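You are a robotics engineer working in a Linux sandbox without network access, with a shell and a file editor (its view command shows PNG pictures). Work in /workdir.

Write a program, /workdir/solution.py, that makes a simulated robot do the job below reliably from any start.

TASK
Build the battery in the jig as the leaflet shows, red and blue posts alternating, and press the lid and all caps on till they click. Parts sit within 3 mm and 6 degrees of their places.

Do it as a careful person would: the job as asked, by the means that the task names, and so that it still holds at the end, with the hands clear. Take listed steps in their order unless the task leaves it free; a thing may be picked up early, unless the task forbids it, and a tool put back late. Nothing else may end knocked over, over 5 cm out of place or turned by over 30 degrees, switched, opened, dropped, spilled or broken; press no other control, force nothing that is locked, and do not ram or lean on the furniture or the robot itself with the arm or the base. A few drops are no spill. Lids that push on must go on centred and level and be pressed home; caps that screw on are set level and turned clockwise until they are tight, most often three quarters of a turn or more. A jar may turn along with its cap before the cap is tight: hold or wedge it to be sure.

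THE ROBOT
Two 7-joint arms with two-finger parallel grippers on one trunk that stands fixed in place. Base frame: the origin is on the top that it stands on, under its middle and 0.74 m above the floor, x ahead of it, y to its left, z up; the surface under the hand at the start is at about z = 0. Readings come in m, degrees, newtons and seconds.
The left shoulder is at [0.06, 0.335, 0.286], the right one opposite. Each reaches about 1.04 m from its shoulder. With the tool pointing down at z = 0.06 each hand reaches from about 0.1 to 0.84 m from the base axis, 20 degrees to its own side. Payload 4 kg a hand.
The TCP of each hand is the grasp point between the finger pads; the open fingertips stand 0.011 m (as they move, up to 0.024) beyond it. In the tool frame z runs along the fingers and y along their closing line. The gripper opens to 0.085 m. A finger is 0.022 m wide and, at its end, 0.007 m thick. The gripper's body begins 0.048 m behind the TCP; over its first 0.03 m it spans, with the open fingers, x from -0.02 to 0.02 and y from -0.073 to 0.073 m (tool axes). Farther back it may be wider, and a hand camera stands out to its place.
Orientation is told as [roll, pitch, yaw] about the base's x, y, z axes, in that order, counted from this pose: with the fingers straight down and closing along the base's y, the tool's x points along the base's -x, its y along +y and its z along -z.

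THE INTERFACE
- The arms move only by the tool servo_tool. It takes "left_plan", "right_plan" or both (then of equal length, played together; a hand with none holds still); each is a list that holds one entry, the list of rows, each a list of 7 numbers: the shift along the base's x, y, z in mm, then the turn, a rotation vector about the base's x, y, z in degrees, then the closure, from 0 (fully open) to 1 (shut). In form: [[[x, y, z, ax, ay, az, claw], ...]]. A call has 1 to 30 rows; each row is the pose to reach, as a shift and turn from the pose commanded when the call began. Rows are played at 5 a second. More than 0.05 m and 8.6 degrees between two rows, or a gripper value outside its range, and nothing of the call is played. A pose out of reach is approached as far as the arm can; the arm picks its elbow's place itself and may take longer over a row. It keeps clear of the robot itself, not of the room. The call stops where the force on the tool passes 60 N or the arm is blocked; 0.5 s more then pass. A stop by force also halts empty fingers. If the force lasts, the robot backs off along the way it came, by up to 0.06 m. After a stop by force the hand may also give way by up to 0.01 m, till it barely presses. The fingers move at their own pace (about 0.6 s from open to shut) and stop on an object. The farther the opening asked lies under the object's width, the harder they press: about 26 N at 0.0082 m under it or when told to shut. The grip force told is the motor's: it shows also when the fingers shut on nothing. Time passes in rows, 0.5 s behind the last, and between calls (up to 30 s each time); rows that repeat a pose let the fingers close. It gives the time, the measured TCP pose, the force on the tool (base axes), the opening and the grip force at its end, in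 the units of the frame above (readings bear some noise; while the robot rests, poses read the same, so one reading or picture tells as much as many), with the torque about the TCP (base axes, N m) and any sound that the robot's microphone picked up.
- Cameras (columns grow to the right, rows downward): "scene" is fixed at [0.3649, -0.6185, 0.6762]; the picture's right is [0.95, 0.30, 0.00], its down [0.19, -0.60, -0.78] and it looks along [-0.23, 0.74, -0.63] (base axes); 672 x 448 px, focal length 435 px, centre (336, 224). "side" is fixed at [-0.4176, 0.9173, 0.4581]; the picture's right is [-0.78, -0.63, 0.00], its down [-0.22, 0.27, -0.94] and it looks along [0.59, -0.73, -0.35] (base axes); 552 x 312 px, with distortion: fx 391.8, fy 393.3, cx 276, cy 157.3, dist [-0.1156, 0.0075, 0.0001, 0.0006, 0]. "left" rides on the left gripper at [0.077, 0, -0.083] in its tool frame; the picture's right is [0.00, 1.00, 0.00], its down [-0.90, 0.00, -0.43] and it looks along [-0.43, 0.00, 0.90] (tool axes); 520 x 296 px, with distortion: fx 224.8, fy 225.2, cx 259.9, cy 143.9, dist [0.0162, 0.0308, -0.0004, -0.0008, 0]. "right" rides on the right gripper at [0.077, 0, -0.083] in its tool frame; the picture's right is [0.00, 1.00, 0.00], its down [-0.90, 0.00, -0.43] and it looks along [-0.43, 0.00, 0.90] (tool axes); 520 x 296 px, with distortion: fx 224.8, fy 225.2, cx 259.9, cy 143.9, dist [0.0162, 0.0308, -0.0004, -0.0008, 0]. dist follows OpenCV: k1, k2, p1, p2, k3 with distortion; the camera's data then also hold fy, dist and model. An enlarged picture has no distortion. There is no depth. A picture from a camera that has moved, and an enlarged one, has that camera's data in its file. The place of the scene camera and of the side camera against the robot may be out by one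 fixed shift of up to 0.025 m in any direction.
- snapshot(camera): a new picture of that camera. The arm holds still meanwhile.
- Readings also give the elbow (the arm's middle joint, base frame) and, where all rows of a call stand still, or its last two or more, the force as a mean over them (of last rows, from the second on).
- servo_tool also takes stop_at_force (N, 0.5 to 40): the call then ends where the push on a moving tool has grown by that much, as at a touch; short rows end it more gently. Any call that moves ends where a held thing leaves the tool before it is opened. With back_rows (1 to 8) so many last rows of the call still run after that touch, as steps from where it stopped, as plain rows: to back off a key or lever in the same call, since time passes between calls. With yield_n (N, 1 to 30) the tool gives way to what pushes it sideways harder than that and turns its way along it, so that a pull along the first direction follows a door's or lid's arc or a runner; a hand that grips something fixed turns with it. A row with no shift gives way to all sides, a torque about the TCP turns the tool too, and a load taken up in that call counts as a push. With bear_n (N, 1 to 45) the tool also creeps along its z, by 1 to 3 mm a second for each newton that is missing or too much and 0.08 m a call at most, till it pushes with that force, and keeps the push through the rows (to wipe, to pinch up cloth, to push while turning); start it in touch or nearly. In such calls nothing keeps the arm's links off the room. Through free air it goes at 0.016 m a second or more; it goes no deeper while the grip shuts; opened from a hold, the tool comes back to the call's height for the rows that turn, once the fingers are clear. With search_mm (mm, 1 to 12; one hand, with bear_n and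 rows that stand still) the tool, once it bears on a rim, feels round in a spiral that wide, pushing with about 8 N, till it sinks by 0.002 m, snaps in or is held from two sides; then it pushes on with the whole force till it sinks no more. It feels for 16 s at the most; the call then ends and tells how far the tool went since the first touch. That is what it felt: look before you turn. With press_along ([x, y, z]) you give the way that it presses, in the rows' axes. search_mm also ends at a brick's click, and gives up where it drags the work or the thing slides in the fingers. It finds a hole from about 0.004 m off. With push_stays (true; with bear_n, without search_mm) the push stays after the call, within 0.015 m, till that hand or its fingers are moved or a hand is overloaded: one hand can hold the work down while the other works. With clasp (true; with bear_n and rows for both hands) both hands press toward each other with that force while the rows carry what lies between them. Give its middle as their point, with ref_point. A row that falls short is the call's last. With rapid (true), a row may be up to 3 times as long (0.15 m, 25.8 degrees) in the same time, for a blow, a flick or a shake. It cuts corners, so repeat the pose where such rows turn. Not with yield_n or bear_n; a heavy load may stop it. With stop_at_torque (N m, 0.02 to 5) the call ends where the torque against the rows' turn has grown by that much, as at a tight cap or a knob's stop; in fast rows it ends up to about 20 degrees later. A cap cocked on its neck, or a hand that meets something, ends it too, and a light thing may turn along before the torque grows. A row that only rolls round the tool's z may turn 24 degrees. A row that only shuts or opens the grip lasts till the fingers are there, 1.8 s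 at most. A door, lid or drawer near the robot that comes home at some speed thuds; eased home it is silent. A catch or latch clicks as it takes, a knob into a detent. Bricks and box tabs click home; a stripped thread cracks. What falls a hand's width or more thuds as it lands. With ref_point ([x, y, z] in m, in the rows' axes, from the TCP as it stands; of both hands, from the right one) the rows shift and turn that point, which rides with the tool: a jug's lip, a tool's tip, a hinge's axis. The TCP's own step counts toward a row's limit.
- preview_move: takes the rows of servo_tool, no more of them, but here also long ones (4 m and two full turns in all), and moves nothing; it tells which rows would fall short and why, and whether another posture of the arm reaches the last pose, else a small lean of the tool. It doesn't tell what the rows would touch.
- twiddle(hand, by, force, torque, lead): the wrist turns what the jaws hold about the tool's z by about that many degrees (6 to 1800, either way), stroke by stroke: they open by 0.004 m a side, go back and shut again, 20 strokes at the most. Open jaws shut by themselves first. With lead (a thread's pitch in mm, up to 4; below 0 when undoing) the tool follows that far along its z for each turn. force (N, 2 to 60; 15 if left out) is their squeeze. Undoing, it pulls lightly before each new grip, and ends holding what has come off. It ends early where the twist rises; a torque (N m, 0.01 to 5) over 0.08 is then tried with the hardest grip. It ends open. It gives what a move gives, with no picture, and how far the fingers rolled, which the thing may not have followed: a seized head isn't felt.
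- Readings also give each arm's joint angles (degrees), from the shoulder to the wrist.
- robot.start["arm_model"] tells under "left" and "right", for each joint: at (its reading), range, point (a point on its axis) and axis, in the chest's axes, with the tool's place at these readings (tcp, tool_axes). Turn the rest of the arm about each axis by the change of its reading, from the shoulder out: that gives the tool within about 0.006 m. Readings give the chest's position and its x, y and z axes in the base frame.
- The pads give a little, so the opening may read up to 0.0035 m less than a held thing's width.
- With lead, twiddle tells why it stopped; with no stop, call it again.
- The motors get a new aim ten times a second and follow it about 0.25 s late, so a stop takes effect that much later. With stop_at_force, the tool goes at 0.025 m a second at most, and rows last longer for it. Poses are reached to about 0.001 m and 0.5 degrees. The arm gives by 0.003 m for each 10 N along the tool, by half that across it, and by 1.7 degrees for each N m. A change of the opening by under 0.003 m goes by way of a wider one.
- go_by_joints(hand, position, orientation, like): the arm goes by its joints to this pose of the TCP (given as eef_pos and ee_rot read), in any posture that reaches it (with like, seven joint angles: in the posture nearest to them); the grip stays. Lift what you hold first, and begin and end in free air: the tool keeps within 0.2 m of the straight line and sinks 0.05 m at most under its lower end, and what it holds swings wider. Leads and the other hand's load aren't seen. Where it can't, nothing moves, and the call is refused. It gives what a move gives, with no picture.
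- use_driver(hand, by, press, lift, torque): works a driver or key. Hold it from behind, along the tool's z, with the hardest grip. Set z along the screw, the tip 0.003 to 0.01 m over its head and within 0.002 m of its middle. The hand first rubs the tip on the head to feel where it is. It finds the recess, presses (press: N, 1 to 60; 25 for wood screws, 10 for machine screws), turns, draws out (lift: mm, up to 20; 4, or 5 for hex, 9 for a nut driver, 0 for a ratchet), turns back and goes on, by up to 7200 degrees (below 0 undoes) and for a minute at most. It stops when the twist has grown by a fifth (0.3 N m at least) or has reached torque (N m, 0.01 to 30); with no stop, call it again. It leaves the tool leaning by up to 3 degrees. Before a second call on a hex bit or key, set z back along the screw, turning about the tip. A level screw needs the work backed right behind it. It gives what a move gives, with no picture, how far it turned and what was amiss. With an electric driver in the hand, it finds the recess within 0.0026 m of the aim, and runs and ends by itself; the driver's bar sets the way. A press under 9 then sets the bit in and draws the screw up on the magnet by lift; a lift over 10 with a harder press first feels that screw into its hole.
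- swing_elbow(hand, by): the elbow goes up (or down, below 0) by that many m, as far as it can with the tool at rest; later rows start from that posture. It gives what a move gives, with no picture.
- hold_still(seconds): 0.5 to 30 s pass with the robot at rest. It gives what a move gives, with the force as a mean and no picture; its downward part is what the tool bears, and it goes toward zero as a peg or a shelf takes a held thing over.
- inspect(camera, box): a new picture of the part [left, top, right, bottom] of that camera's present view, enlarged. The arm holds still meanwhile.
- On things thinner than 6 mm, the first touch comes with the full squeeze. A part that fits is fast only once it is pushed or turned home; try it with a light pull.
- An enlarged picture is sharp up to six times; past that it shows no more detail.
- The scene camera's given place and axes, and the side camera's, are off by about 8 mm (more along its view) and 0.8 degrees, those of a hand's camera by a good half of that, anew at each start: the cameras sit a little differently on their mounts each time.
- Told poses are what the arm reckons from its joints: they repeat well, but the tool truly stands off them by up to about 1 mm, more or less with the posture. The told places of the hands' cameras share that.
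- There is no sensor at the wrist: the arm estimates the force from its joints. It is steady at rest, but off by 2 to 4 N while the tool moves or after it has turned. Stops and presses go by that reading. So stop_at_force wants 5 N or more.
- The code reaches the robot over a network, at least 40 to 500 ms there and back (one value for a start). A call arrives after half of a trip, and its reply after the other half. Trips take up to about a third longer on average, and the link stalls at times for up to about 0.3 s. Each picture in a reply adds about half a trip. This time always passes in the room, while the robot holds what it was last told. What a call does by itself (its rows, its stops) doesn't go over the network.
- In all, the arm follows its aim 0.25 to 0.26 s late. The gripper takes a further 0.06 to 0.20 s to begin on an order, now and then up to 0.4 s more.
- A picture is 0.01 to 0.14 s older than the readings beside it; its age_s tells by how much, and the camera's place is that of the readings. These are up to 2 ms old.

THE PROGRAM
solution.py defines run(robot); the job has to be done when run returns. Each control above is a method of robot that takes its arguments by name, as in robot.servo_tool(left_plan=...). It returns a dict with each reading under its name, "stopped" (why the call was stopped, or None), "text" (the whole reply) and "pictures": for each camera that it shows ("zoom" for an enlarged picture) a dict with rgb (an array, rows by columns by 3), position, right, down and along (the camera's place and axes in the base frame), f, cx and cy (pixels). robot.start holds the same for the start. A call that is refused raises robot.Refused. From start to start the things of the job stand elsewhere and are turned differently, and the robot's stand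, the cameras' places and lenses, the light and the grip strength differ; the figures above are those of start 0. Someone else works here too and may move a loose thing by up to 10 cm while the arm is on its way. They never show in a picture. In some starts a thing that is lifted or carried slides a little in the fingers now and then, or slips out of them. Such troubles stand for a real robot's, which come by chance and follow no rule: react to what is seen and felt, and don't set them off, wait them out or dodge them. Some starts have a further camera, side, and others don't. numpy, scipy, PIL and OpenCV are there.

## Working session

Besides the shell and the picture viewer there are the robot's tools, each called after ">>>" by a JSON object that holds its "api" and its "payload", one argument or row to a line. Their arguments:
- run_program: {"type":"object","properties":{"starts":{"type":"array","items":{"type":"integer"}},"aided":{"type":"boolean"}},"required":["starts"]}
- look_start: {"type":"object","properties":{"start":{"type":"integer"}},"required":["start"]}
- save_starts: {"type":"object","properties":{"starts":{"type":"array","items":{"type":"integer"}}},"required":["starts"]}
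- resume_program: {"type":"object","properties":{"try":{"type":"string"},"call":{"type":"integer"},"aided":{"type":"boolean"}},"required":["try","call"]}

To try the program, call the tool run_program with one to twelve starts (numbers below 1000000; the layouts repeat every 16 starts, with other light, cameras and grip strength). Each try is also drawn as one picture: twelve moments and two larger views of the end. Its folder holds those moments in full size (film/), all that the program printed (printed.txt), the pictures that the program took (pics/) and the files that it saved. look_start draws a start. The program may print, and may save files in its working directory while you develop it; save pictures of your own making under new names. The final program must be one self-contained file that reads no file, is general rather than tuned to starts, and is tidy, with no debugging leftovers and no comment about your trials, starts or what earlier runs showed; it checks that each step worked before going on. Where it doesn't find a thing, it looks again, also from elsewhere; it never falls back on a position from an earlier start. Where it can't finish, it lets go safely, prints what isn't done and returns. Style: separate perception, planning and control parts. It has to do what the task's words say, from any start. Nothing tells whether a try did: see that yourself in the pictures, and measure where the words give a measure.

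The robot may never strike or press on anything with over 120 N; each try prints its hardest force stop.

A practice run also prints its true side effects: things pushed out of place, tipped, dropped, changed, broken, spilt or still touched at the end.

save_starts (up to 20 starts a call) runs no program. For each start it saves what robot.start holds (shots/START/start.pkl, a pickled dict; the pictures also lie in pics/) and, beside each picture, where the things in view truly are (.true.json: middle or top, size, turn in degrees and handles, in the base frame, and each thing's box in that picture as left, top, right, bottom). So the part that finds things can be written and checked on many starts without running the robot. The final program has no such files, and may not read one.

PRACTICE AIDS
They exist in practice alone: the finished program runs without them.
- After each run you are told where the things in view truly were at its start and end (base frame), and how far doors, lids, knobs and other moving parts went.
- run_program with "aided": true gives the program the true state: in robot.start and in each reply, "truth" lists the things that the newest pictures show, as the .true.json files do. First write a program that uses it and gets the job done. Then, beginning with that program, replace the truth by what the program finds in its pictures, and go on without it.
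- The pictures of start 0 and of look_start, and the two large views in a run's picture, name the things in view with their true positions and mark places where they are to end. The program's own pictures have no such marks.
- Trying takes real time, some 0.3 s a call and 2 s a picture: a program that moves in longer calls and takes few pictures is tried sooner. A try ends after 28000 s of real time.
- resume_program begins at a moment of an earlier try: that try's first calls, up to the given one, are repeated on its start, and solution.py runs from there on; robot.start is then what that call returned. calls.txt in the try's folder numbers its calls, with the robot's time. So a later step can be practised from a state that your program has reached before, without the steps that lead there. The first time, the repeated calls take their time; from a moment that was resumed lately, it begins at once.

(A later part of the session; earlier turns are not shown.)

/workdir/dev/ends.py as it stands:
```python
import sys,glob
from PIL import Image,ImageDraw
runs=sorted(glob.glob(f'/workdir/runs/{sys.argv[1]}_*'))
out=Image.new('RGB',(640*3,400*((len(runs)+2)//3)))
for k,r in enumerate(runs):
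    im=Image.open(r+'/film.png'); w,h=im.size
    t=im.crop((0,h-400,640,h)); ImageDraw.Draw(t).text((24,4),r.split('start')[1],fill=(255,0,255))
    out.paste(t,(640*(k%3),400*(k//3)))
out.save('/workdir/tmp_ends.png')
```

>>> {"api": "run_program", "payload": {
  "starts": [171,172,173,174,175,176,177,178,179,180,181,182]
}}

```text
start 171: the program ran to its end; ended at 1332 s after 544 calls; force stops 0; side effects: none; picture: runs/044_start171/film.png
truly, at the start (base frame, m): plate group middle [0.17, 0.61, 0.05], turned -90.0 degrees; plate group middle [0.17, 0.562, 0.05], turned -90.0 degrees; plate group middle [0.17, 0.514, 0.05], turned -90.0 degrees; plate group middle [0.17, 0.466, 0.05], turned -90.0 degrees; plate group middle [0.17, 0.418, 0.05], turned -90.0 degrees; plate group middle [0.17, 0.37, 0.05], turned -90.0 degrees; cell link middle [0.091, 0.119, 0.005], turned -157.0 degrees; cell link middle [0.057, 0.232, 0.005], turned 0.0 degrees; cell link middle [0.333, 0.268, 0.005], turned 128.0 degrees; cell link middle [0.048, 0.173, 0.005], turned -140.0 degrees; cell link middle [0.295, 0.331, 0.005], turned -20.0 degrees; battery lid middle [0.269, -0.124, 0.02], turned -90.0 degrees; vent cap middle [0.355, -0.065, 0.011], turned -101.0 degrees; vent cap middle [-0.003, -0.217, 0.011], turned 115.0 degrees; vent cap middle [0.305, 0.158, 0.011], turned 94.0 degrees; vent cap middle [0.037, -0.194, 0.011], turned 68.0 degrees
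truly, at the end (base frame, m): plate group middle [0.2, 0.261, 0.055], turned -90.0 degrees; plate group middle [0.2, 0.212, 0.055], turned -90.0 degrees; plate group middle [0.2, 0.164, 0.055], turned -90.0 degrees; plate group middle [0.2, 0.237, 0.055], turned 90.0 degrees; plate group middle [0.2, 0.188, 0.055], turned 90.0 degrees; plate group middle [0.199, 0.14, 0.055], turned 90.0 degrees; cell link middle [0.222, 0.152, 0.091], turned 90.0 degrees; cell link middle [0.178, 0.177, 0.091], turned -90.0 degrees; cell link middle [0.222, 0.249, 0.091], turned 90.0 degrees; cell link middle [0.222, 0.2, 0.091], turned -90.0 degrees; cell link middle [0.177, 0.225, 0.091], turned -90.0 degrees; battery lid middle [0.2, 0.201, 0.097], turned -90.0 degrees; vent cap middle [0.206, 0.213, 0.118], turned -57.0 degrees; vent cap middle [0.206, 0.139, 0.118], turned -165.0 degrees; vent cap middle [0.206, 0.237, 0.118], turned 154.0 degrees; vent cap middle [0.206, 0.164, 0.118], turned 145.0 degrees
The battery is built.

start 172: the program ran to its end; ended at 1054 s after 484 calls; force stops 0; side effects: none; picture: runs/044_start172/film.png
truly, at the start (base frame, m): plate group middle [0.17, 0.21, 0.05], turned -90.0 degrees; plate group middle [0.17, 0.162, 0.05], turned -90.0 degrees; plate group middle [0.17, 0.114, 0.05], turned -90.0 degrees; plate group middle [0.17, 0.066, 0.05], turned -90.0 degrees; plate group middle [0.17, 0.018, 0.05], turned -90.0 degrees; plate group middle [0.17, -0.03, 0.05], turned -90.0 degrees; cell link middle [0.244, -0.375, 0.019], turned 46.0 degrees; cell link middle [0.198, -0.503, 0.005], turned 46.0 degrees; cell link middle [0.168, -0.32, 0.008], turned -171.0 degrees; cell link middle [-0.001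, -0.573, 0.005], turned 135.0 degrees; cell link middle [0.357, -0.267, 0.005], turned 175.0 degrees; battery lid middle [0.338, -0.509, 0.02], turned -175.0 degrees; vent cap middle [0.094, -0.22, 0.011], turned 147.0 degrees; vent cap middle [0.039, -0.196, 0.011], turned 107.0 degrees; vent cap middle [0.019, -0.674, 0.011], turned 125.0 degrees; vent cap middle [0.124, -0.73, 0.011], turned -98.0 degrees
truly, at the end (base frame, m): plate group middle [0.201, -0.261, 0.055], turned 90.0 degrees; plate group middle [0.2, -0.212, 0.055], turned 90.0 degrees; plate group middle [0.2, -0.164, 0.055], turned 90.0 degrees; plate group middle [0.2, -0.238, 0.055], turned -90.0 degrees; plate group middle [0.199, -0.188, 0.055], turned -90.0 degrees; plate group middle [0.201, -0.139, 0.055], turned -90.0 degrees; cell link middle [0.221, -0.2, 0.091], turned 92.0 degrees; cell link middle [0.179, -0.225, 0.091], turned 90.0 degrees; cell link middle [0.223, -0.249, 0.091], turned -90.0 degrees; cell link middle [0.223, -0.152, 0.091], turned -89.0 degrees; battery lid middle [0.2, -0.2, 0.097], turned -90.0 degrees; vent cap middle [0.207, -0.261, 0.118], turned 90.0 degrees; vent cap middle [0.206, -0.163, 0.118], turned 146.0 degrees; vent cap middle [0.206, -0.212, 0.118], turned -151.0 degrees; vent cap middle [0.206, -0.188, 0.118], turned 4.0 degrees; vent cap middle [0.206, -0.139, 0.118], turned -146.0 degrees
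plate group in cell 6: a plate group has slipped out of the fingers
plate group in cell 6: a plate group has slipped out of the fingers
The battery is built.

start 173: the program ran to its end; ended at 959 s after 446 calls; force stops 0; side effects: none; picture: runs/044_start173/film.png
truly, at the start (base frame, m): plate group middle [0.17, 0.31, 0.05], turned -90.0 degrees; plate group middle [0.17, 0.262, 0.05], turned -90.0 degrees; plate group middle [0.17, 0.214, 0.05], turned -90.0 degrees; plate group middle [0.17, 0.166, 0.05], turned -90.0 degrees; plate group middle [0.17, 0.118, 0.05], turned -90.0 degrees; plate group middle [0.17, 0.07, 0.05], turned -90.0 degrees; cell link middle [0.295, -0.335, 0.005], turned 68.0 degrees; cell link middle [0.078, -0.14, 0.005], turned 63.0 degrees; cell link middle [0.219, 0.019, 0.01], turned -45.0 degrees; cell link middle [0.022, -0.145, 0.005], turned -113.0 degrees; cell link middle [0.302, 0.06, 0.005], turned -51.0 degrees; battery lid middle [0.392, -0.447, 0.02], turned 19.0 degrees; vent cap middle [0.237, -0.362, 0.011], turned -156.0 degrees; vent cap middle [0.135, -0.274, 0.017], turned 97.0 degrees; vent cap middle [0.266, -0.47, 0.011], turned 129.0 degrees; vent cap middle [0.12, -0.197, 0.011], turned 14.0 degrees
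truly, at the end (base frame, m): plate group middle [0.201, -0.161, 0.055], turned 90.0 degrees; plate group middle [0.201, -0.113, 0.055], turned 90.0 degrees; plate group middle [0.201, -0.063, 0.055], turned 90.0 degrees; plate group middle [0.2, -0.137, 0.055], turned -90.0 degrees; plate group middle [0.2, -0.088, 0.055], turned -90.0 degrees; plate group middle [0.2, -0.039, 0.055], turned -90.0 degrees; cell link middle [0.222, -0.101, 0.091], turned 90.0 degrees; cell link middle [0.178, -0.076, 0.091], turned 90.0 degrees; cell link middle [0.178, -0.125, 0.091], turned -90.0 degrees; cell link middle [0.223, -0.051, 0.091], turned -90.0 degrees; battery lid middle [0.201, -0.1, 0.098], turned -90.0 degrees; vent cap middle [0.206, -0.039, 0.119], turned -144.0 degrees; vent cap middle [0.206, -0.137, 0.119], turned -177.0 degrees; vent cap middle [0.206, -0.161, 0.119], turned 153.0 degrees; vent cap middle [0.206, -0.112, 0.119], turned -151.0 degrees; vent cap middle [0.206, -0.063, 0.119], turned 75.0 degrees
The battery is built.

start 174: the program ran to its end; ended at 1612 s after 677 calls; force stops 0; side effects: none; picture: runs/044_start174/film.png
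truly, at the start (base frame, m): plate group middle [0.17, 0.31, 0.05], turned -90.0 degrees; plate group middle [0.17, 0.262, 0.05], turned -90.0 degrees; plate group middle [0.17, 0.214, 0.05], turned -90.0 degrees; plate group middle [0.17, 0.166, 0.05], turned -90.0 degrees; plate group middle [0.17, 0.118, 0.05], turned -90.0 degrees; plate group middle [0.17, 0.07, 0.05], turned -90.0 degrees; cell link middle [0.307, -0.257, 0.013], turned 157.0 degrees; cell link middle [0.134, -0.066, 0.013], turned -90.0 degrees; cell link middle [0.369, -0.478, 0.005], turned 136.0 degrees; cell link middle [0.033, -0.086, 0.005], turned 55.0 degrees; cell link middle [0.087, -0.585, 0.005], turned -17.0 degrees; battery lid middle [0.269, -0.419, 0.02], turned -90.0 degrees; vent cap middle [0.302, -0.151, 0.011], turned -57.0 degrees; vent cap middle [0.086, -0.063, 0.011], turned 21.0 degrees; vent cap middle [0.018, -0.221, 0.011], turned -60.0 degrees; vent cap middle [0.311, -0.202, 0.011], turned 81.0 degrees
truly, at the end (base frame, m): plate group middle [0.2, -0.162, 0.055], turned 90.0 degrees; plate group middle [0.2, -0.113, 0.055], turned 90.0 degrees; plate group middle [0.2, -0.064, 0.055], turned 90.0 degrees; plate group middle [0.2, -0.138, 0.055], turned -90.0 degrees; plate group middle [0.2, -0.088, 0.055], turned -90.0 degrees; plate group middle [0.201, -0.039, 0.055], turned -90.0 degrees; cell link middle [0.221, -0.1, 0.091], turned 89.0 degrees; cell link middle [0.222, -0.052, 0.091], turned 90.0 degrees; cell link middle [0.178, -0.075, 0.091], turned 90.0 degrees; cell link middle [0.221, -0.149, 0.091], turned 91.0 degrees; battery lid middle [0.2, -0.101, 0.097], turned -90.0 degrees; vent cap middle [0.206, -0.064, 0.118], turned -93.0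 degrees; vent cap middle [0.206, -0.137, 0.118], turned -11.0 degrees; vent cap middle [0.206, -0.113, 0.118], turned 50.0 degrees; vent cap middle [0.206, -0.039, 0.118], turned 74.0 degrees; vent cap middle [0.206, -0.088, 0.118], turned 19.0 degrees
cell link 4-5: a cell link is not where it was
vent cap of cell 6: a vent cap has slipped out of the fingers
red terminal cap: a red terminal cap has slipped out of the fingers
The battery is built.

start 175: the program ran to its end; ended at 1036 s after 451 calls; force stops 0; side effects: none; picture: runs/044_start175/film.png
truly, at the start (base frame, m): plate group middle [0.17, 0.21, 0.05], turned -90.0 degrees; plate group middle [0.17, 0.162, 0.05], turned -90.0 degrees; plate group middle [0.17, 0.114, 0.05], turned -90.0 degrees; plate group middle [0.17, 0.066, 0.05], turned -90.0 degrees; plate group middle [0.17, 0.018, 0.05], turned -90.0 degrees; plate group middle [0.17, -0.03, 0.05], turned -90.0 degrees; cell link middle [0.295, -0.075, 0.005], turned -63.0 degrees; cell link middle [0.359, -0.356, 0.005], turned -142.0 degrees; cell link middle [0.317, -0.258, 0.005], turned 42.0 degrees; cell link middle [0.024, -0.185, 0.005], turned -3.0 degrees; cell link middle [0.07, -0.126, 0.005], turned -156.0 degrees; battery lid middle [0.24, -0.516, 0.02], turned 102.0 degrees; vent cap middle [0.031, -0.611, 0.011], turned -172.0 degrees; vent cap middle [0.146, -0.417, 0.014], turned 73.0 degrees; vent cap middle [0.211, -0.721, 0.011], turned 19.0 degrees; vent cap middle [0.354, -0.526, 0.011], turned -106.0 degrees
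truly, at the end (base frame, m): plate group middle [0.199, -0.261, 0.055], turned 90.0 degrees; plate group middle [0.199, -0.212, 0.055], turned 90.0 degrees; plate group middle [0.2, -0.163, 0.055], turned 90.0 degrees; plate group middle [0.201, -0.236, 0.055], turned -90.0 degrees; plate group middle [0.2, -0.187, 0.055], turned -90.0 degrees; plate group middle [0.201, -0.138, 0.055], turned -91.0 degrees; cell link middle [0.178, -0.224, 0.091], turned -90.0 degrees; cell link middle [0.222, -0.199, 0.091], turned 89.0 degrees; cell link middle [0.222, -0.249, 0.091], turned 89.0 degrees; cell link middle [0.222, -0.151, 0.091], turned -90.0 degrees; battery lid middle [0.2, -0.199, 0.097], turned -90.0 degrees; vent cap middle [0.206, -0.212, 0.118], turned -77.0 degrees; vent cap middle [0.206, -0.261, 0.118], turned -103.0 degrees; vent cap middle [0.206, -0.163, 0.118], turned 99.0 degrees; vent cap middle [0.206, -0.138, 0.118], turned -74.0 degrees; vent cap middle [0.206, -0.187, 0.118], turned 94.0 degrees
The battery is built.

start 176: the program ran to its end; ended at 1491 s after 585 calls; force stops 0; side effects: none; picture: runs/044_start176/film.png
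truly, at the start (base frame, m): plate group middle [0.17, 0.61, 0.05], turned -90.0 degrees; plate group middle [0.17, 0.562, 0.05], turned -90.0 degrees; plate group middle [0.17, 0.514, 0.05], turned -90.0 degrees; plate group middle [0.17, 0.466, 0.05], turned -90.0 degrees; plate group middle [0.17, 0.418, 0.05], turned -90.0 degrees; plate group middle [0.17, 0.37, 0.05], turned -90.0 degrees; cell link middle [0.304, 0.122, 0.005], turned 37.0 degrees; cell link middle [0.307, -0.021, 0.005], turned -125.0 degrees; cell link middle [0.047, 0.212, 0.005], turned -150.0 degrees; cell link middle [0.05, 0.097, 0.005], turned -166.0 degrees; cell link middle [0.166, 0.032, 0.017], turned 108.0 degrees; battery lid middle [0.314, -0.179, 0.02], turned -76.0 degrees; vent cap middle [0.008, 0.154, 0.011], turned 88.0 degrees; vent cap middle [0.161, -0.302, 0.011], turned 94.0 degrees; vent cap middle [-0.008, -0.127, 0.011], turned 141.0 degrees; vent cap middle [0.366, 0.043, 0.011], turned 80.0 degrees
truly, at the end (base frame, m): plate group middle [0.2, 0.261, 0.055], turned -90.0 degrees; plate group middle [0.199, 0.213, 0.055], turned -90.0 degrees; plate group middle [0.199, 0.163, 0.055], turned -90.0 degrees; plate group middle [0.199, 0.237, 0.055], turned 90.0 degrees; plate group middle [0.2, 0.188, 0.055], turned 90.0 degrees; plate group middle [0.2, 0.139, 0.055], turned 90.0 degrees; cell link middle [0.222, 0.201, 0.091], turned -90.0 degrees; cell link middle [0.221, 0.151, 0.091], turned -90.0 degrees; cell link middle [0.222, 0.25, 0.091], turned 90.0 degrees; cell link middle [0.177, 0.176, 0.091], turned 89.0 degrees; cell link middle [0.177, 0.226, 0.091], turned -90.0 degrees; battery lid middle [0.2, 0.2, 0.097], turned -90.0 degrees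; vent cap middle [0.206, 0.262, 0.118], turned 59.0 degrees; vent cap middle [0.206, 0.139, 0.118], turned 121.0 degrees; vent cap middle [0.206, 0.164, 0.118], turned 164.0 degrees; vent cap middle [0.206, 0.213, 0.118], turned 111.0 degrees
plate group in cell 1: a plate group is not where it was
cell link 4-5: a cell link has slipped out of the fingers
The battery is built.

start 177: the program ran to its end; ended at 2121 s after 793 calls; force stops 0; side effects: none; picture: runs/044_start177/film.png
truly, at the start (base frame, m): plate group middle [0.17, 0.41, 0.05], turned -90.0 degrees; plate group middle [0.17, 0.362, 0.05], turned -90.0 degrees; plate group middle [0.17, 0.314, 0.05], turned -90.0 degrees; plate group middle [0.17, 0.266, 0.05], turned -90.0 degrees; plate group middle [0.17, 0.218, 0.05], turned -90.0 degrees; plate group middle [0.17, 0.17, 0.05], turned -90.0 degrees; cell link middle [0.286, -0.135, 0.012], turned -90.0 degrees; cell link middle [0.169, -0.219, 0.005], turned -176.0 degrees; cell link middle [0.479, -0.245, 0.005], turned 63.0 degrees; cell link middle [0.197, -0.311, 0.005], turned 133.0 degrees; cell link middle [0.058, -0.093, 0.005], turned 15.0 degrees; battery lid middle [0.27, -0.335, 0.02], turned -90.0 degrees; vent cap middle [0.163, -0.132, 0.014], turned -86.0 degrees; vent cap middle [0.112, -0.235, 0.011], turned -117.0 degrees; vent cap middle [0.031, -0.463, 0.011], turned 153.0 degrees; vent cap middle [0.197, -0.255, 0.011], turned 175.0 degrees
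truly, at the end (base frame, m): plate group middle [0.2, -0.061, 0.055], turned 90.0 degrees; plate group middle [0.201, 0.036, 0.055], turned 90.0 degrees; plate group middle [0.2, -0.013, 0.055], turned 90.0 degrees; plate group middle [0.2, -0.037, 0.055], turned -90.0 degrees; plate group middle [0.201, 0.013, 0.055], turned -90.0 degrees; plate group middle [0.201, 0.061, 0.055], turned -90.0 degrees; cell link middle [0.222, 0.0, 0.091], turned -90.0 degrees; cell link middle [0.178, -0.025, 0.091], turned 90.0 degrees; cell link middle [0.222, 0.049, 0.091], turned 89.0 degrees; cell link middle [0.223, -0.049, 0.091], turned 89.0 degrees; cell link middle [0.178, 0.024, 0.091], turned -90.0 degrees; battery lid middle [0.2, 0.0, 0.097], turned -90.0 degrees; vent cap middle [0.206, -0.061, 0.118], turned -78.0 degrees; vent cap middle [0.206, -0.012, 0.118], turned -112.0 degrees; vent cap middle [0.206, -0.037, 0.118], turned -35.0 degrees; vent cap middle [0.206, 0.061, 0.118], turned -174.0 degrees
plate group in cell 2: a plate group has slipped out of the fingers
plate group in cell 2: a plate group has slipped out of the fingers
plate group in cell 6: a plate group is not where it was
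plate group in cell 6: the right arm was held up: stopped in row 13 (right hand): the held thing left the tool; the commanded pose is now the measured one
plate group in cell 6: a plate group has slipped out of the fingers
plate group in cell 6: a plate group has been slid out of a corner
plate group in cell 6: a plate group has been slid out of a corner
plate group in cell 6: a plate group has been slid out of a corner
plate group in cell 6: a plate group has been slid out of a corner
plate group in cell 6: a plate group has been slid out of a corner
plate group in cell 6: a plate group has been slid out of a corner
plate group in cell 6: a plate group has been slid out of a corner
plate group in cell 6: a plate group has been slid out of a corner
plate group in cell 6: a plate group has been slid out of a corner
plate group in cell 6: a plate group has been slid out of a corner
plate group in cell 6: a plate group has been slid out of a corner
plate group in cell 6: a plate group has been slid out of a corner
plate group in cell 6: a plate group has been slid out of a corner
plate group in cell 6: a plate group has been slid out of a corner
plate group in cell 6: a plate group has been slid out of a corner
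plate group in cell 6: a plate group has been slid out of a corner
plate group in cell 6: a plate group has slipped out of the fingers
cell link 2-3: a cell link is not where it was
cell link 4-5: a cell link has slipped out of the fingers
The battery is built.

start 178: the program ran to its end; ended at 1450 s after 566 calls; force stops 0; side effects: none; picture: runs/044_start178/film.png
truly, at the start (base frame, m): plate group middle [0.17, 0.56, 0.05], turned -90.0 degrees; plate group middle [0.17, 0.512, 0.05], turned -90.0 degrees; plate group middle [0.17, 0.464, 0.05], turned -90.0 degrees; plate group middle [0.17, 0.416, 0.05], turned -90.0 degrees; plate group middle [0.17, 0.368, 0.05], turned -90.0 degrees; plate group middle [0.17, 0.32, 0.05], turned -90.0 degrees; cell link middle [0.09, 0.103, 0.005], turned 57.0 degrees; cell link middle [0.008, -0.261, 0.005], turned 2.0 degrees; cell link middle [0.223, 0.03, 0.005], turned 164.0 degrees; cell link middle [0.31, -0.283, 0.005], turned -173.0 degrees; cell link middle [0.058, 0.245, 0.005], turned 164.0 degrees; battery lid middle [0.289, -0.154, 0.02], turned -87.0 degrees; vent cap middle [0.201, -0.13, 0.009], turned -89.0 degrees; vent cap middle [0.128, 0.003, 0.017], turned -15.0 degrees; vent cap middle [0.098, 0.046, 0.011], turned -139.0 degrees; vent cap middle [0.313, 0.114, 0.011], turned 100.0 degrees
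truly, at the end (base frame, m): plate group middle [0.201, 0.187, 0.055], turned 89.0 degrees; plate group middle [0.201, 0.138, 0.055], turned 90.0 degrees; plate group middle [0.2, 0.09, 0.055], turned 90.0 degrees; cell link middle [0.178, 0.126, 0.091], turned 90.0 degrees; cell link middle [0.179, 0.176, 0.091], turned 90.0 degrees; cell link middle [0.223, 0.102, 0.091], turned 90.0 degrees; battery lid middle [0.2, 0.15, 0.097], turned -90.0 degrees; vent cap middle [0.206, 0.113, 0.118], turned -85.0 degrees; vent cap middle [0.206, 0.211, 0.118], turned -19.0 degrees; vent cap middle [0.206, 0.187, 0.118], turned -102.0 degrees; vent cap middle [0.206, 0.089, 0.118], turned 29.0 degrees; vent cap middle [0.206, 0.138, 0.118], turned -57.0 degrees; vent cap middle [0.206, 0.162, 0.118], turned -18.0 degrees; red terminal cover middle [0.17, 0.212, 0.115], turned 86.0 degrees; blue terminal cover middle [0.17, 0.089, 0.115], turned 32.0 degrees; box of nitrile gloves middle [0.56, 0.62, 0.033], turned -86.0 degrees
The battery is built.

start 179: the program ran to its end; ended at 1068 s after 506 calls; force stops 0; side effects: none; picture: runs/044_start179/film.png
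truly, at the start (base frame, m): plate group middle [0.17, 0.31, 0.05], turned -90.0 degrees; plate group middle [0.17, 0.262, 0.05], turned -90.0 degrees; plate group middle [0.17, 0.214, 0.05], turned -90.0 degrees; plate group middle [0.17, 0.166, 0.05], turned -90.0 degrees; plate group middle [0.17, 0.118, 0.05], turned -90.0 degrees; plate group middle [0.17, 0.07, 0.05], turned -90.0 degrees; cell link middle [0.016, -0.223, 0.005], turned 172.0 degrees; cell link middle [0.154, 0.031, 0.005], turned 1.0 degrees; cell link middle [0.255, -0.581, 0.005], turned -89.0 degrees; cell link middle [0.289, 0.054, 0.005], turned 147.0 degrees; cell link middle [0.101, -0.086, 0.005], turned 72.0 degrees; battery lid middle [0.371, -0.459, 0.02], turned -177.0 degrees; vent cap middle [0.179, -0.304, 0.017], turned -3.0 degrees; vent cap middle [0.086, -0.193, 0.011], turned -81.0 degrees; vent cap middle [0.019, -0.566, 0.011], turned -28.0 degrees; vent cap middle [0.09, -0.152, 0.011], turned -127.0 degrees
truly, at the end (base frame, m): plate group middle [0.2, -0.162, 0.055], turned 90.0 degrees; plate group middle [0.2, -0.112, 0.055], turned 90.0 degrees; plate group middle [0.199, -0.064, 0.055], turned 90.0 degrees; plate group middle [0.2, -0.136, 0.055], turned -90.0 degrees; plate group middle [0.2, -0.088, 0.055], turned -90.0 degrees; plate group middle [0.2, -0.039, 0.055], turned -90.0 degrees; cell link middle [0.177, -0.076, 0.091], turned -89.0 degrees; cell link middle [0.223, -0.1, 0.091], turned -90.0 degrees; cell link middle [0.222, -0.052, 0.091], turned 90.0 degrees; battery lid middle [0.2, -0.1, 0.097], turned -90.0 degrees; vent cap middle [0.206, -0.088, 0.118], turned 0.0 degrees; vent cap middle [0.206, -0.063, 0.118], turned -135.0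 degrees; vent cap middle [0.206, -0.137, 0.118], turned -125.0 degrees; vent cap middle [0.206, -0.161, 0.118], turned -68.0 degrees; vent cap middle [0.206, -0.112, 0.118], turned -172.0 degrees; vent cap middle [0.206, -0.039, 0.118], turned -157.0 degrees
vent cap of cell 4: a vent cap is not where it was
The battery is built.

start 180: the program ran to its end; ended at 1160 s after 499 calls; force stops 0; side effects: none; picture: runs/044_start180/film.png
truly, at the start (base frame, m): plate group middle [0.17, 0.61, 0.05], turned -90.0 degrees; plate group middle [0.17, 0.562, 0.05], turned -90.0 degrees; plate group middle [0.17, 0.514, 0.05], turned -90.0 degrees; plate group middle [0.17, 0.466, 0.05], turned -90.0 degrees; plate group middle [0.17, 0.418, 0.05], turned -90.0 degrees; plate group middle [0.17, 0.37, 0.05], turned -90.0 degrees; cell link middle [0.306, 0.303, 0.005], turned 109.0 degrees; cell link middle [0.008, 0.177, 0.005], turned 62.0 degrees; cell link middle [0.343, 0.15, 0.005], turned 76.0 degrees; cell link middle [0.289, -0.125, 0.005], turned -169.0 degrees; cell link middle [0.354, -0.006, 0.005], turned -161.0 degrees; battery lid middle [0.395, -0.127, 0.02], turned 93.0 degrees; vent cap middle [0.144, 0.099, 0.019], turned -171.0 degrees; vent cap middle [0.223, 0.027, 0.017], turned 159.0 degrees; vent cap middle [0.286, -0.173, 0.011], turned 119.0 degrees; vent cap middle [0.06, 0.213, 0.011], turned 159.0 degrees
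truly, at the end (base frame, m): plate group middle [0.2, 0.262, 0.055], turned -90.0 degrees; plate group middle [0.201, 0.213, 0.055], turned -90.0 degrees; plate group middle [0.2, 0.163, 0.055], turned -90.0 degrees; plate group middle [0.2, 0.237, 0.055], turned 90.0 degrees; plate group middle [0.201, 0.189, 0.055], turned 90.0 degrees; plate group middle [0.201, 0.139, 0.055], turned 90.0 degrees; cell link middle [0.179, 0.176, 0.091], turned 90.0 degrees; cell link middle [0.223, 0.152, 0.091], turned -91.0 degrees; cell link middle [0.223, 0.201, 0.091], turned 90.0 degrees; cell link middle [0.178, 0.226, 0.091], turned 89.0 degrees; cell link middle [0.223, 0.249, 0.091], turned -91.0 degrees; battery lid middle [0.201, 0.201, 0.097], turned -90.0 degrees; vent cap middle [0.207, 0.213, 0.118], turned -175.0 degrees; vent cap middle [0.206, 0.237, 0.118], turned 168.0 degrees; vent cap middle [0.207, 0.188, 0.118], turned 157.0 degrees; vent cap middle [0.207, 0.164, 0.118], turned 138.0 degrees
plate group in cell 4: the part came down on something
The battery is built.

start 181: the program ran to its end; ended at 1168 s after 523 calls; force stops 0; side effects: none; picture: runs/044_start181/film.png
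truly, at the start (base frame, m): plate group middle [0.17, 0.31, 0.05], turned -90.0 degrees; plate group middle [0.17, 0.262, 0.05], turned -90.0 degrees; plate group middle [0.17, 0.214, 0.05], turned -90.0 degrees; plate group middle [0.17, 0.166, 0.05], turned -90.0 degrees; plate group middle [0.17, 0.118, 0.05], turned -90.0 degrees; plate group middle [0.17, 0.07, 0.05], turned -90.0 degrees; cell link middle [0.272, -0.439, 0.005], turned 88.0 degrees; cell link middle [0.064, -0.154, 0.005], turned -82.0 degrees; cell link middle [0.037, -0.587, 0.005], turned -106.0 degrees; cell link middle [0.216, -0.47, 0.005], turned -54.0 degrees; cell link middle [0.225, -0.353, 0.005], turned 59.0 degrees; battery lid middle [0.408, -0.42, 0.02], turned 88.0 degrees; vent cap middle [0.072, -0.019, 0.011], turned 26.0 degrees; vent cap middle [0.329, -0.192, 0.011], turned -107.0 degrees; vent cap middle [0.335, -0.148, 0.011], turned -19.0 degrees; vent cap middle [0.389, -0.277, 0.011], turned 56.0 degrees
truly, at the end (base frame, m): plate group middle [0.2, -0.161, 0.055], turned 90.0 degrees; plate group middle [0.201, -0.112, 0.055], turned 90.0 degrees; plate group middle [0.201, -0.062, 0.055], turned 90.0 degrees; plate group middle [0.2, -0.137, 0.055], turned -90.0 degrees; plate group middle [0.2, -0.087, 0.055], turned -90.0 degrees; plate group middle [0.2, -0.038, 0.055], turned -90.0 degrees; cell link middle [0.179, -0.075, 0.091], turned 90.0 degrees; cell link middle [0.178, -0.124, 0.091], turned 89.0 degrees; battery lid middle [0.2, -0.1, 0.097], turned -90.0 degrees; vent cap middle [0.206, -0.161, 0.118], turned 37.0 degrees; vent cap middle [0.206, -0.088, 0.118], turned -115.0 degrees; vent cap middle [0.206, -0.063, 0.118], turned 9.0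 degrees; vent cap middle [0.207, -0.039, 0.118], turned 116.0 degrees; vent cap middle [0.206, -0.137, 0.118], turned -31.0 degrees; blue terminal cover middle [0.17, -0.161, 0.115], turned 120.0 degrees
vent cap of cell 6: a vent cap has been slid out of a corner
vent cap of cell 6: a vent cap has been slid out of a corner
The battery is built.

start 182: the program ran to its end; ended at 1162 s after 520 calls; force stops 0; side effects: none; picture: runs/044_start182/film.png
truly, at the start (base frame, m): plate group middle [0.17, 0.21, 0.05], turned -90.0 degrees; plate group middle [0.17, 0.162, 0.05], turned -90.0 degrees; plate group middle [0.17, 0.114, 0.05], turned -90.0 degrees; plate group middle [0.17, 0.066, 0.05], turned -90.0 degrees; plate group middle [0.17, 0.018, 0.05], turned -90.0 degrees; plate group middle [0.17, -0.03, 0.05], turned -90.0 degrees; cell link middle [0.32, -0.31, 0.005], turned 168.0 degrees; cell link middle [0.164, -0.426, 0.005], turned 155.0 degrees; cell link middle [0.074, -0.141, 0.005], turned -59.0 degrees; cell link middle [0.317, -0.199, 0.005], turned -122.0 degrees; cell link middle [0.042, -0.246, 0.005], turned -94.0 degrees; battery lid middle [0.334, -0.56, 0.02], turned -68.0 degrees; vent cap middle [0.026, -0.171, 0.011], turned 165.0 degrees; vent cap middle [0.203, -0.631, 0.011], turned 95.0 degrees; vent cap middle [0.139, -0.684, 0.011], turned -153.0 degrees; vent cap middle [0.028, -0.627, 0.011], turned 14.0 degrees
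truly, at the end (base frame, m): plate group middle [0.2, -0.26, 0.055], turned 90.0 degrees; plate group middle [0.2, -0.212, 0.055], turned 90.0 degrees; plate group middle [0.201, -0.163, 0.055], turned 90.0 degrees; plate group middle [0.2, -0.236, 0.055], turned -90.0 degrees; plate group middle [0.2, -0.187, 0.055], turned -90.0 degrees; plate group middle [0.201, -0.138, 0.055], turned -90.0 degrees; cell link middle [0.223, -0.2, 0.091], turned 90.0 degrees; cell link middle [0.177, -0.224, 0.091], turned 89.0 degrees; cell link middle [0.222, -0.151, 0.091], turned -91.0 degrees; cell link middle [0.222, -0.249, 0.091], turned -89.0 degrees; battery lid middle [0.2, -0.2, 0.097], turned -90.0 degrees; vent cap middle [0.206, -0.163, 0.118], turned -176.0 degrees; vent cap middle [0.206, -0.237, 0.118], turned -88.0 degrees; vent cap middle [0.206, -0.188, 0.118], turned 94.0 degrees; red terminal cover middle [0.17, -0.139, 0.115], turned -125.0 degrees; blue terminal cover middle [0.17, -0.261, 0.115], turned -31.0 degrees
plate group in cell 2: a plate group has slipped out of the fingers
lid: a lid has slipped out of the fingers
vent cap of cell 2: a vent cap has slipped out of the fingers
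The battery is built.
```

```bash
cd /workdir && python3 dev/ends.py 044; cmp solution.py final_v2.py && cmp solution.py runs/044_start171/solution.py && echo same; grep -c "slipped out" runs/044_*/printed.txt
```

```text
same
runs/044_start171/printed.txt:0
runs/044_start172/printed.txt:2
runs/044_start173/printed.txt:0
runs/044_start174/printed.txt:2
runs/044_start175/printed.txt:0
runs/044_start176/printed.txt:1
runs/044_start177/printed.txt:5
runs/044_start178/printed.txt:0
runs/044_start179/printed.txt:0
runs/044_start180/printed.txt:0
runs/044_start181/printed.txt:0
runs/044_start182/printed.txt:3
```

View /workdir/tmp_ends.png

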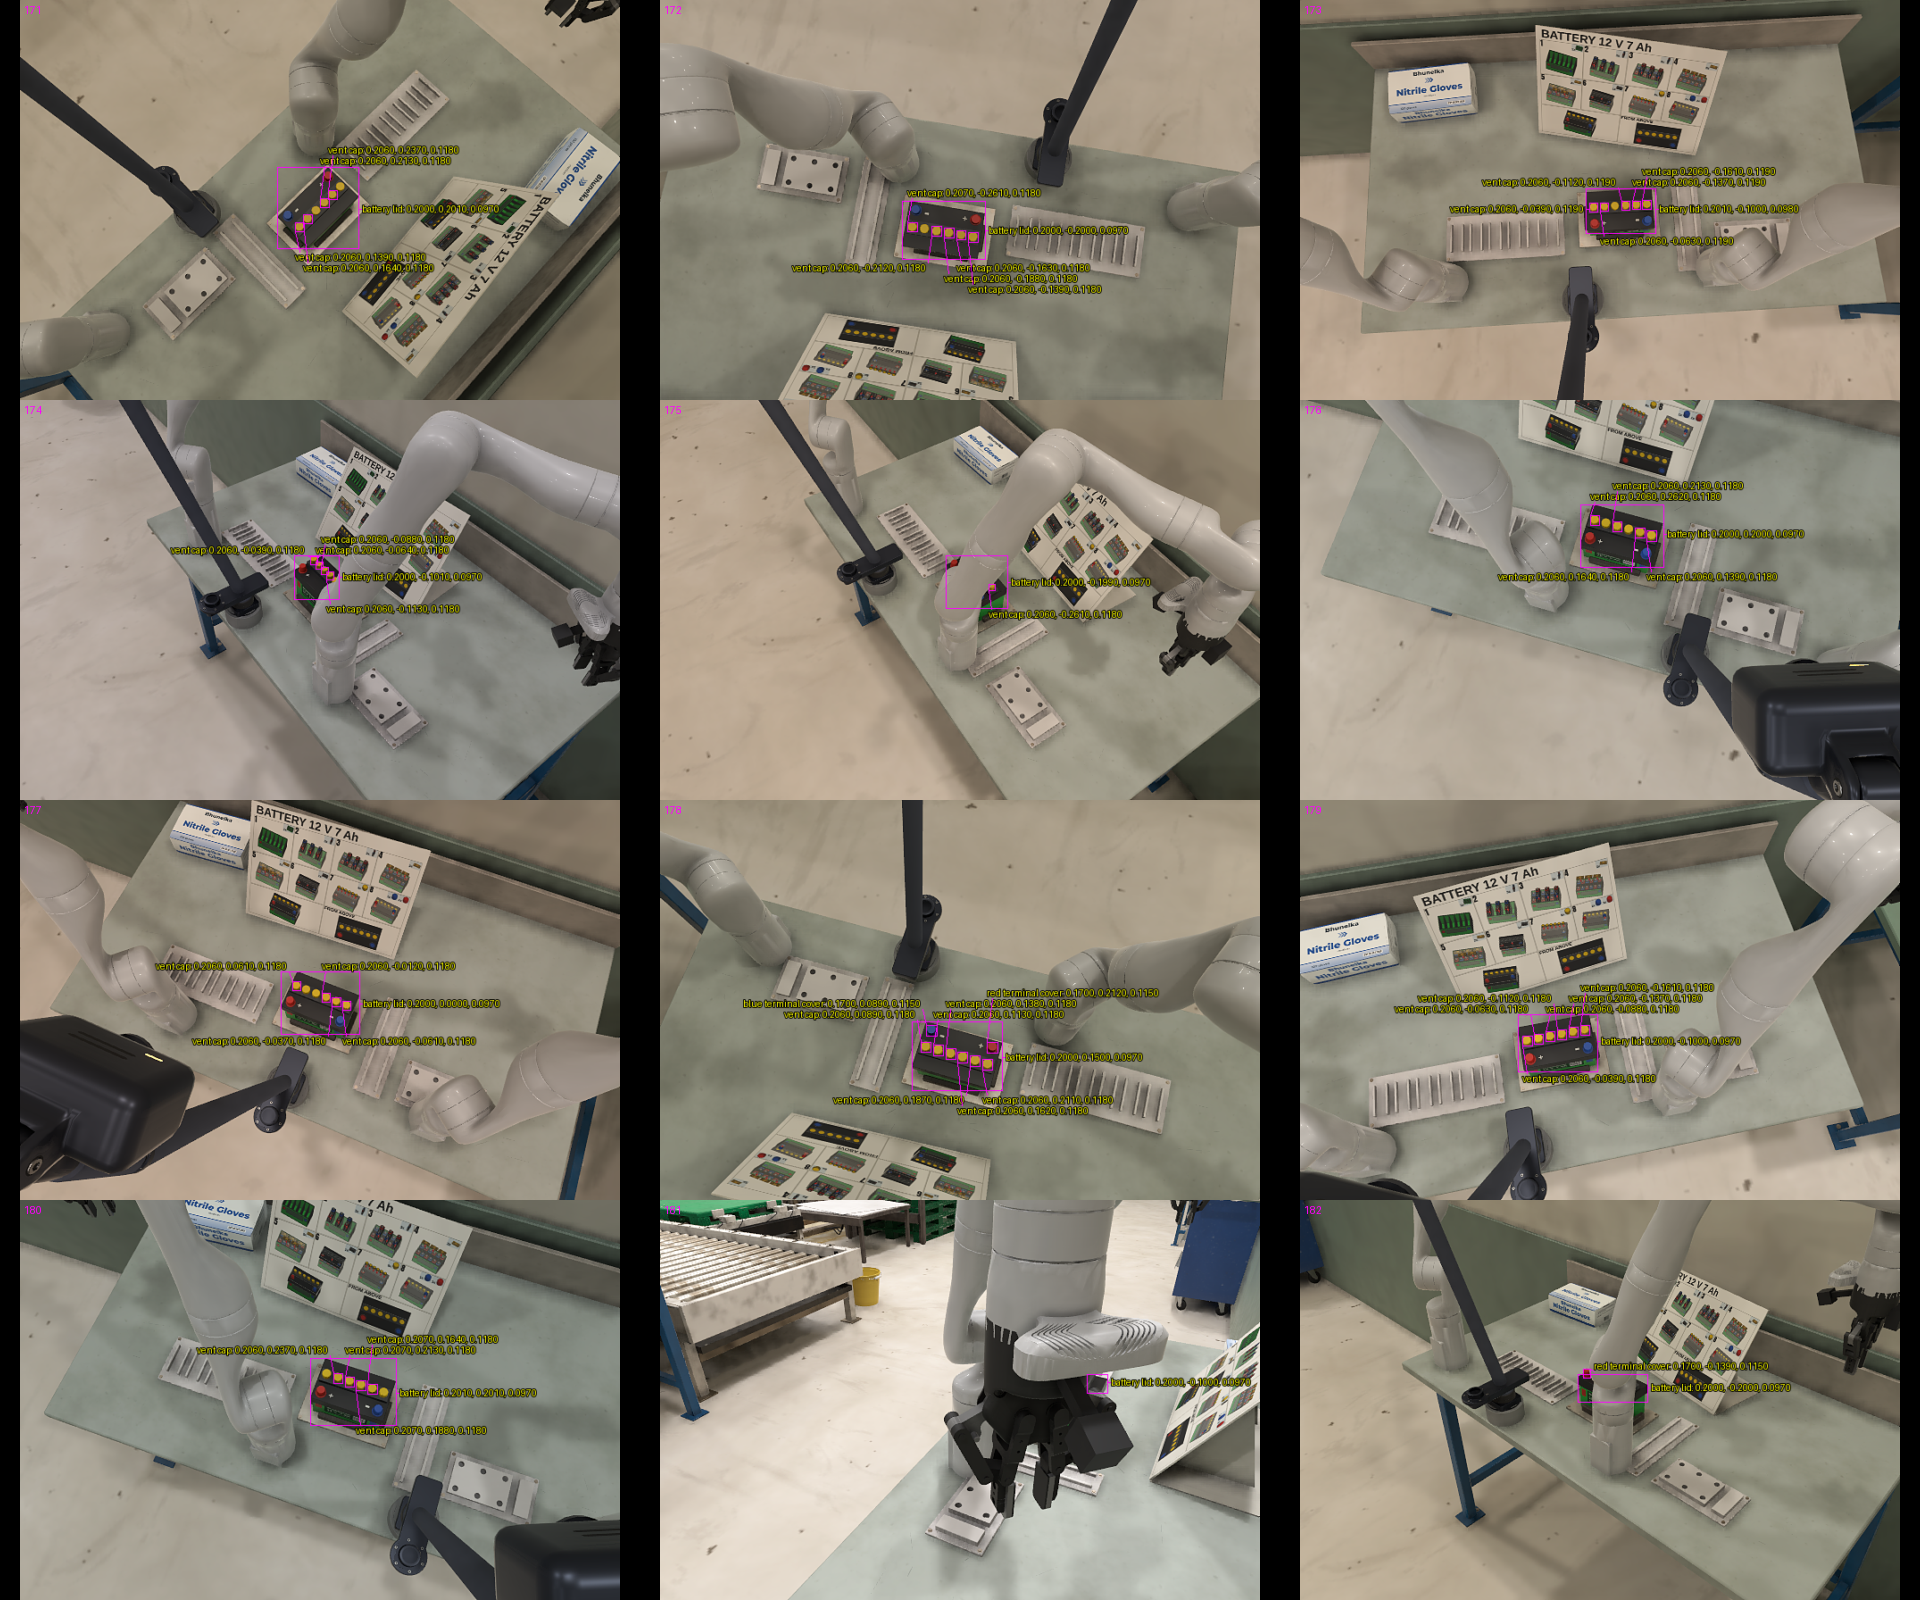

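View /workdir/runs/044_start177/film.png

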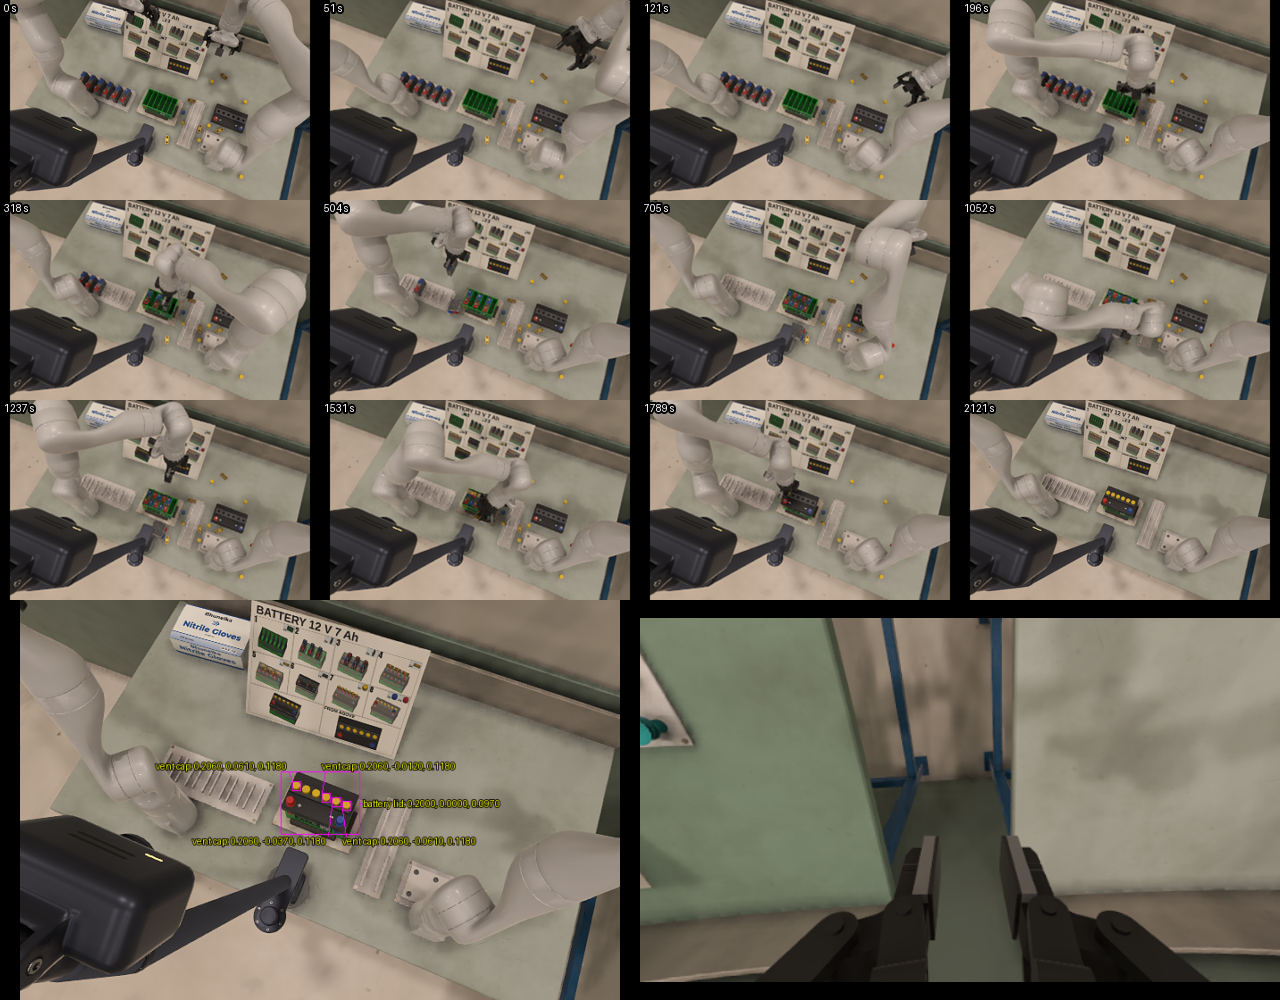

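```bash
cd /workdir && python3 - <<'E'
import glob,os,cv2,numpy as np
rows=[]
for s in (173,174,175,181,182):
    fs=sorted(glob.glob(f'runs/044_start{s}/pics/*_zoom.png'),key=lambda f:int(os.path.basename(f).split('_')[0]))
    ims=[cv2.resize(cv2.imread(f),(520,296)) for f in (fs[-5],fs[-2],fs[-1])]
    cv2.putText(ims[0],str(s),(5,22),0,.8,(255,0,255),2); rows.append(np.hstack(ims))
cv2.imwrite('tmp_sheet.png',np.vstack(rows))
E
```

```text
(no output)
```

View /workdir/tmp_sheet.png

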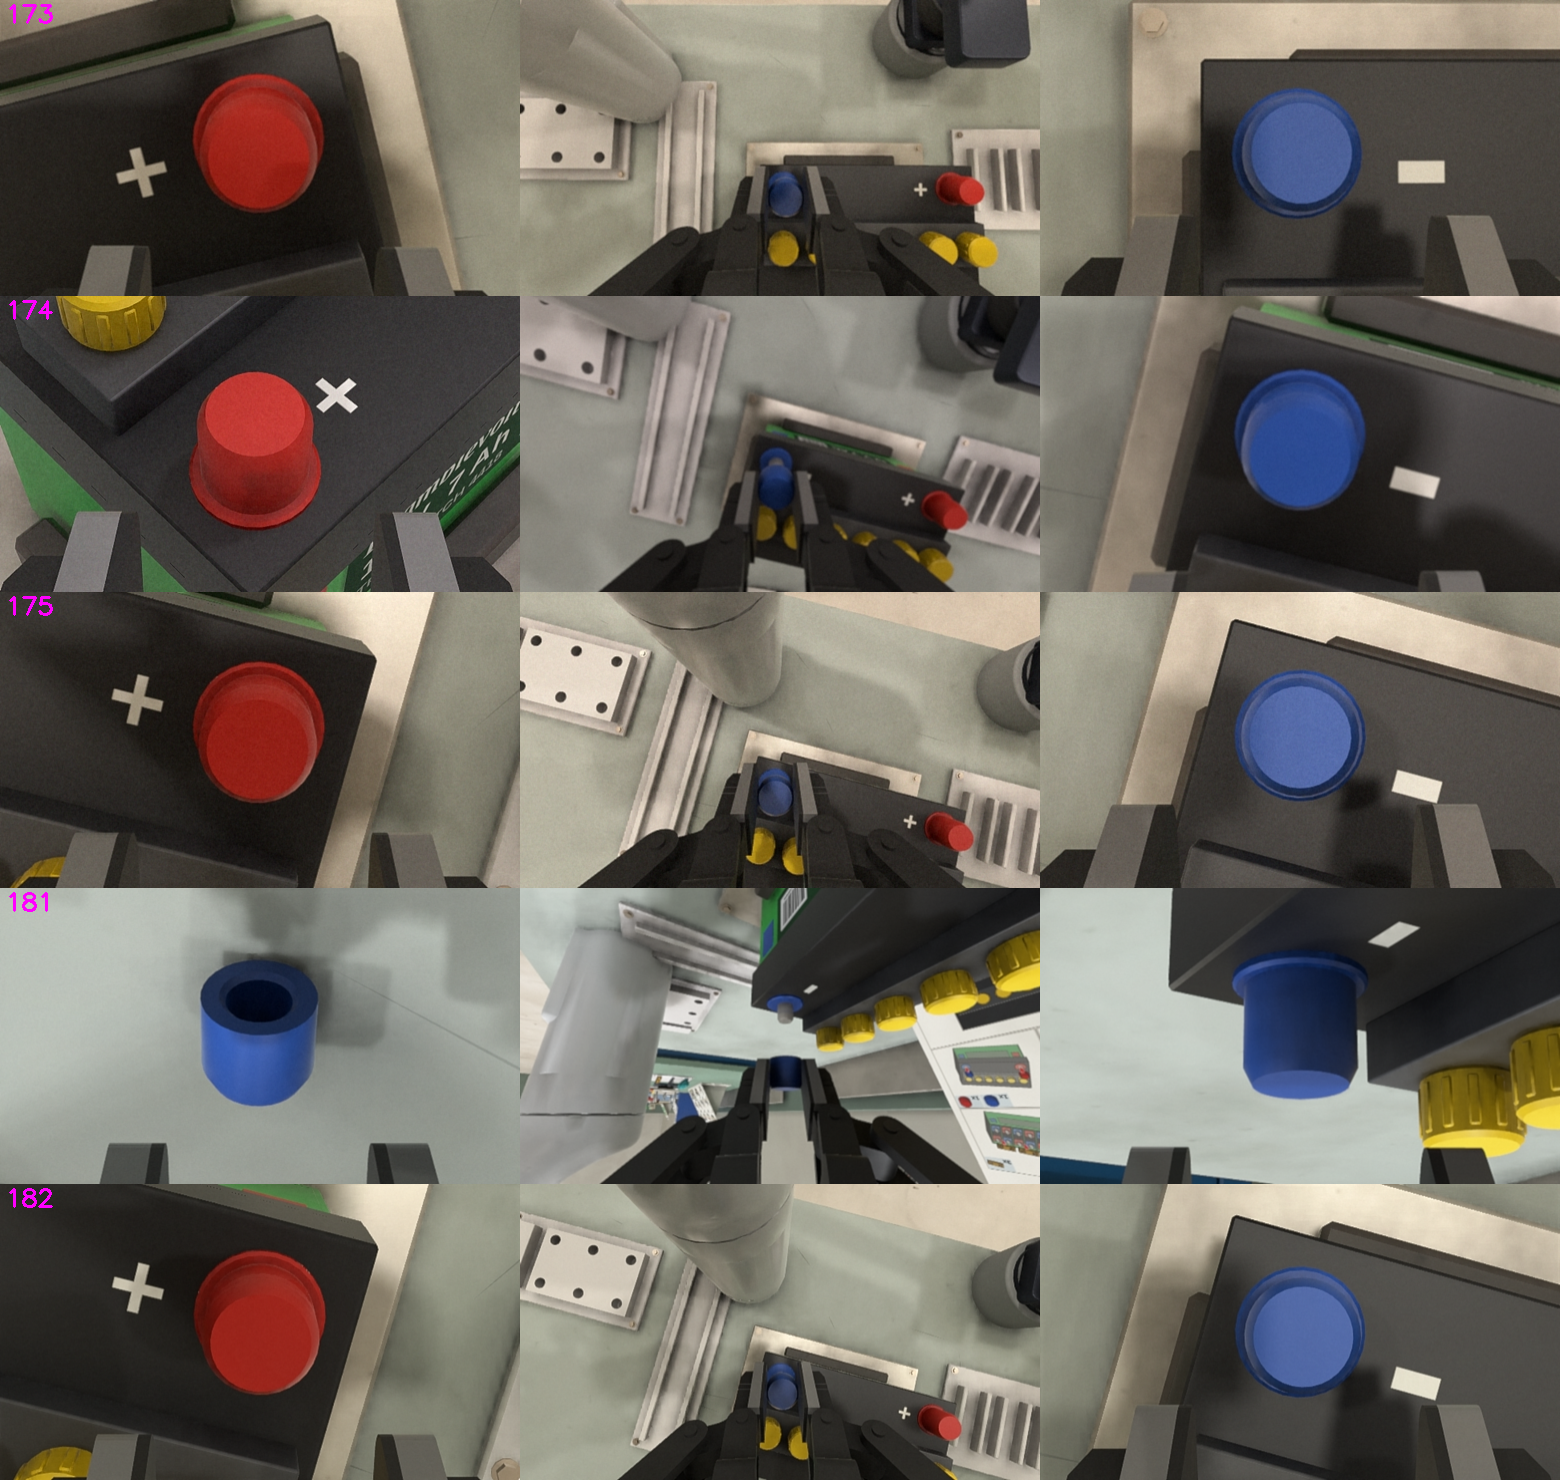

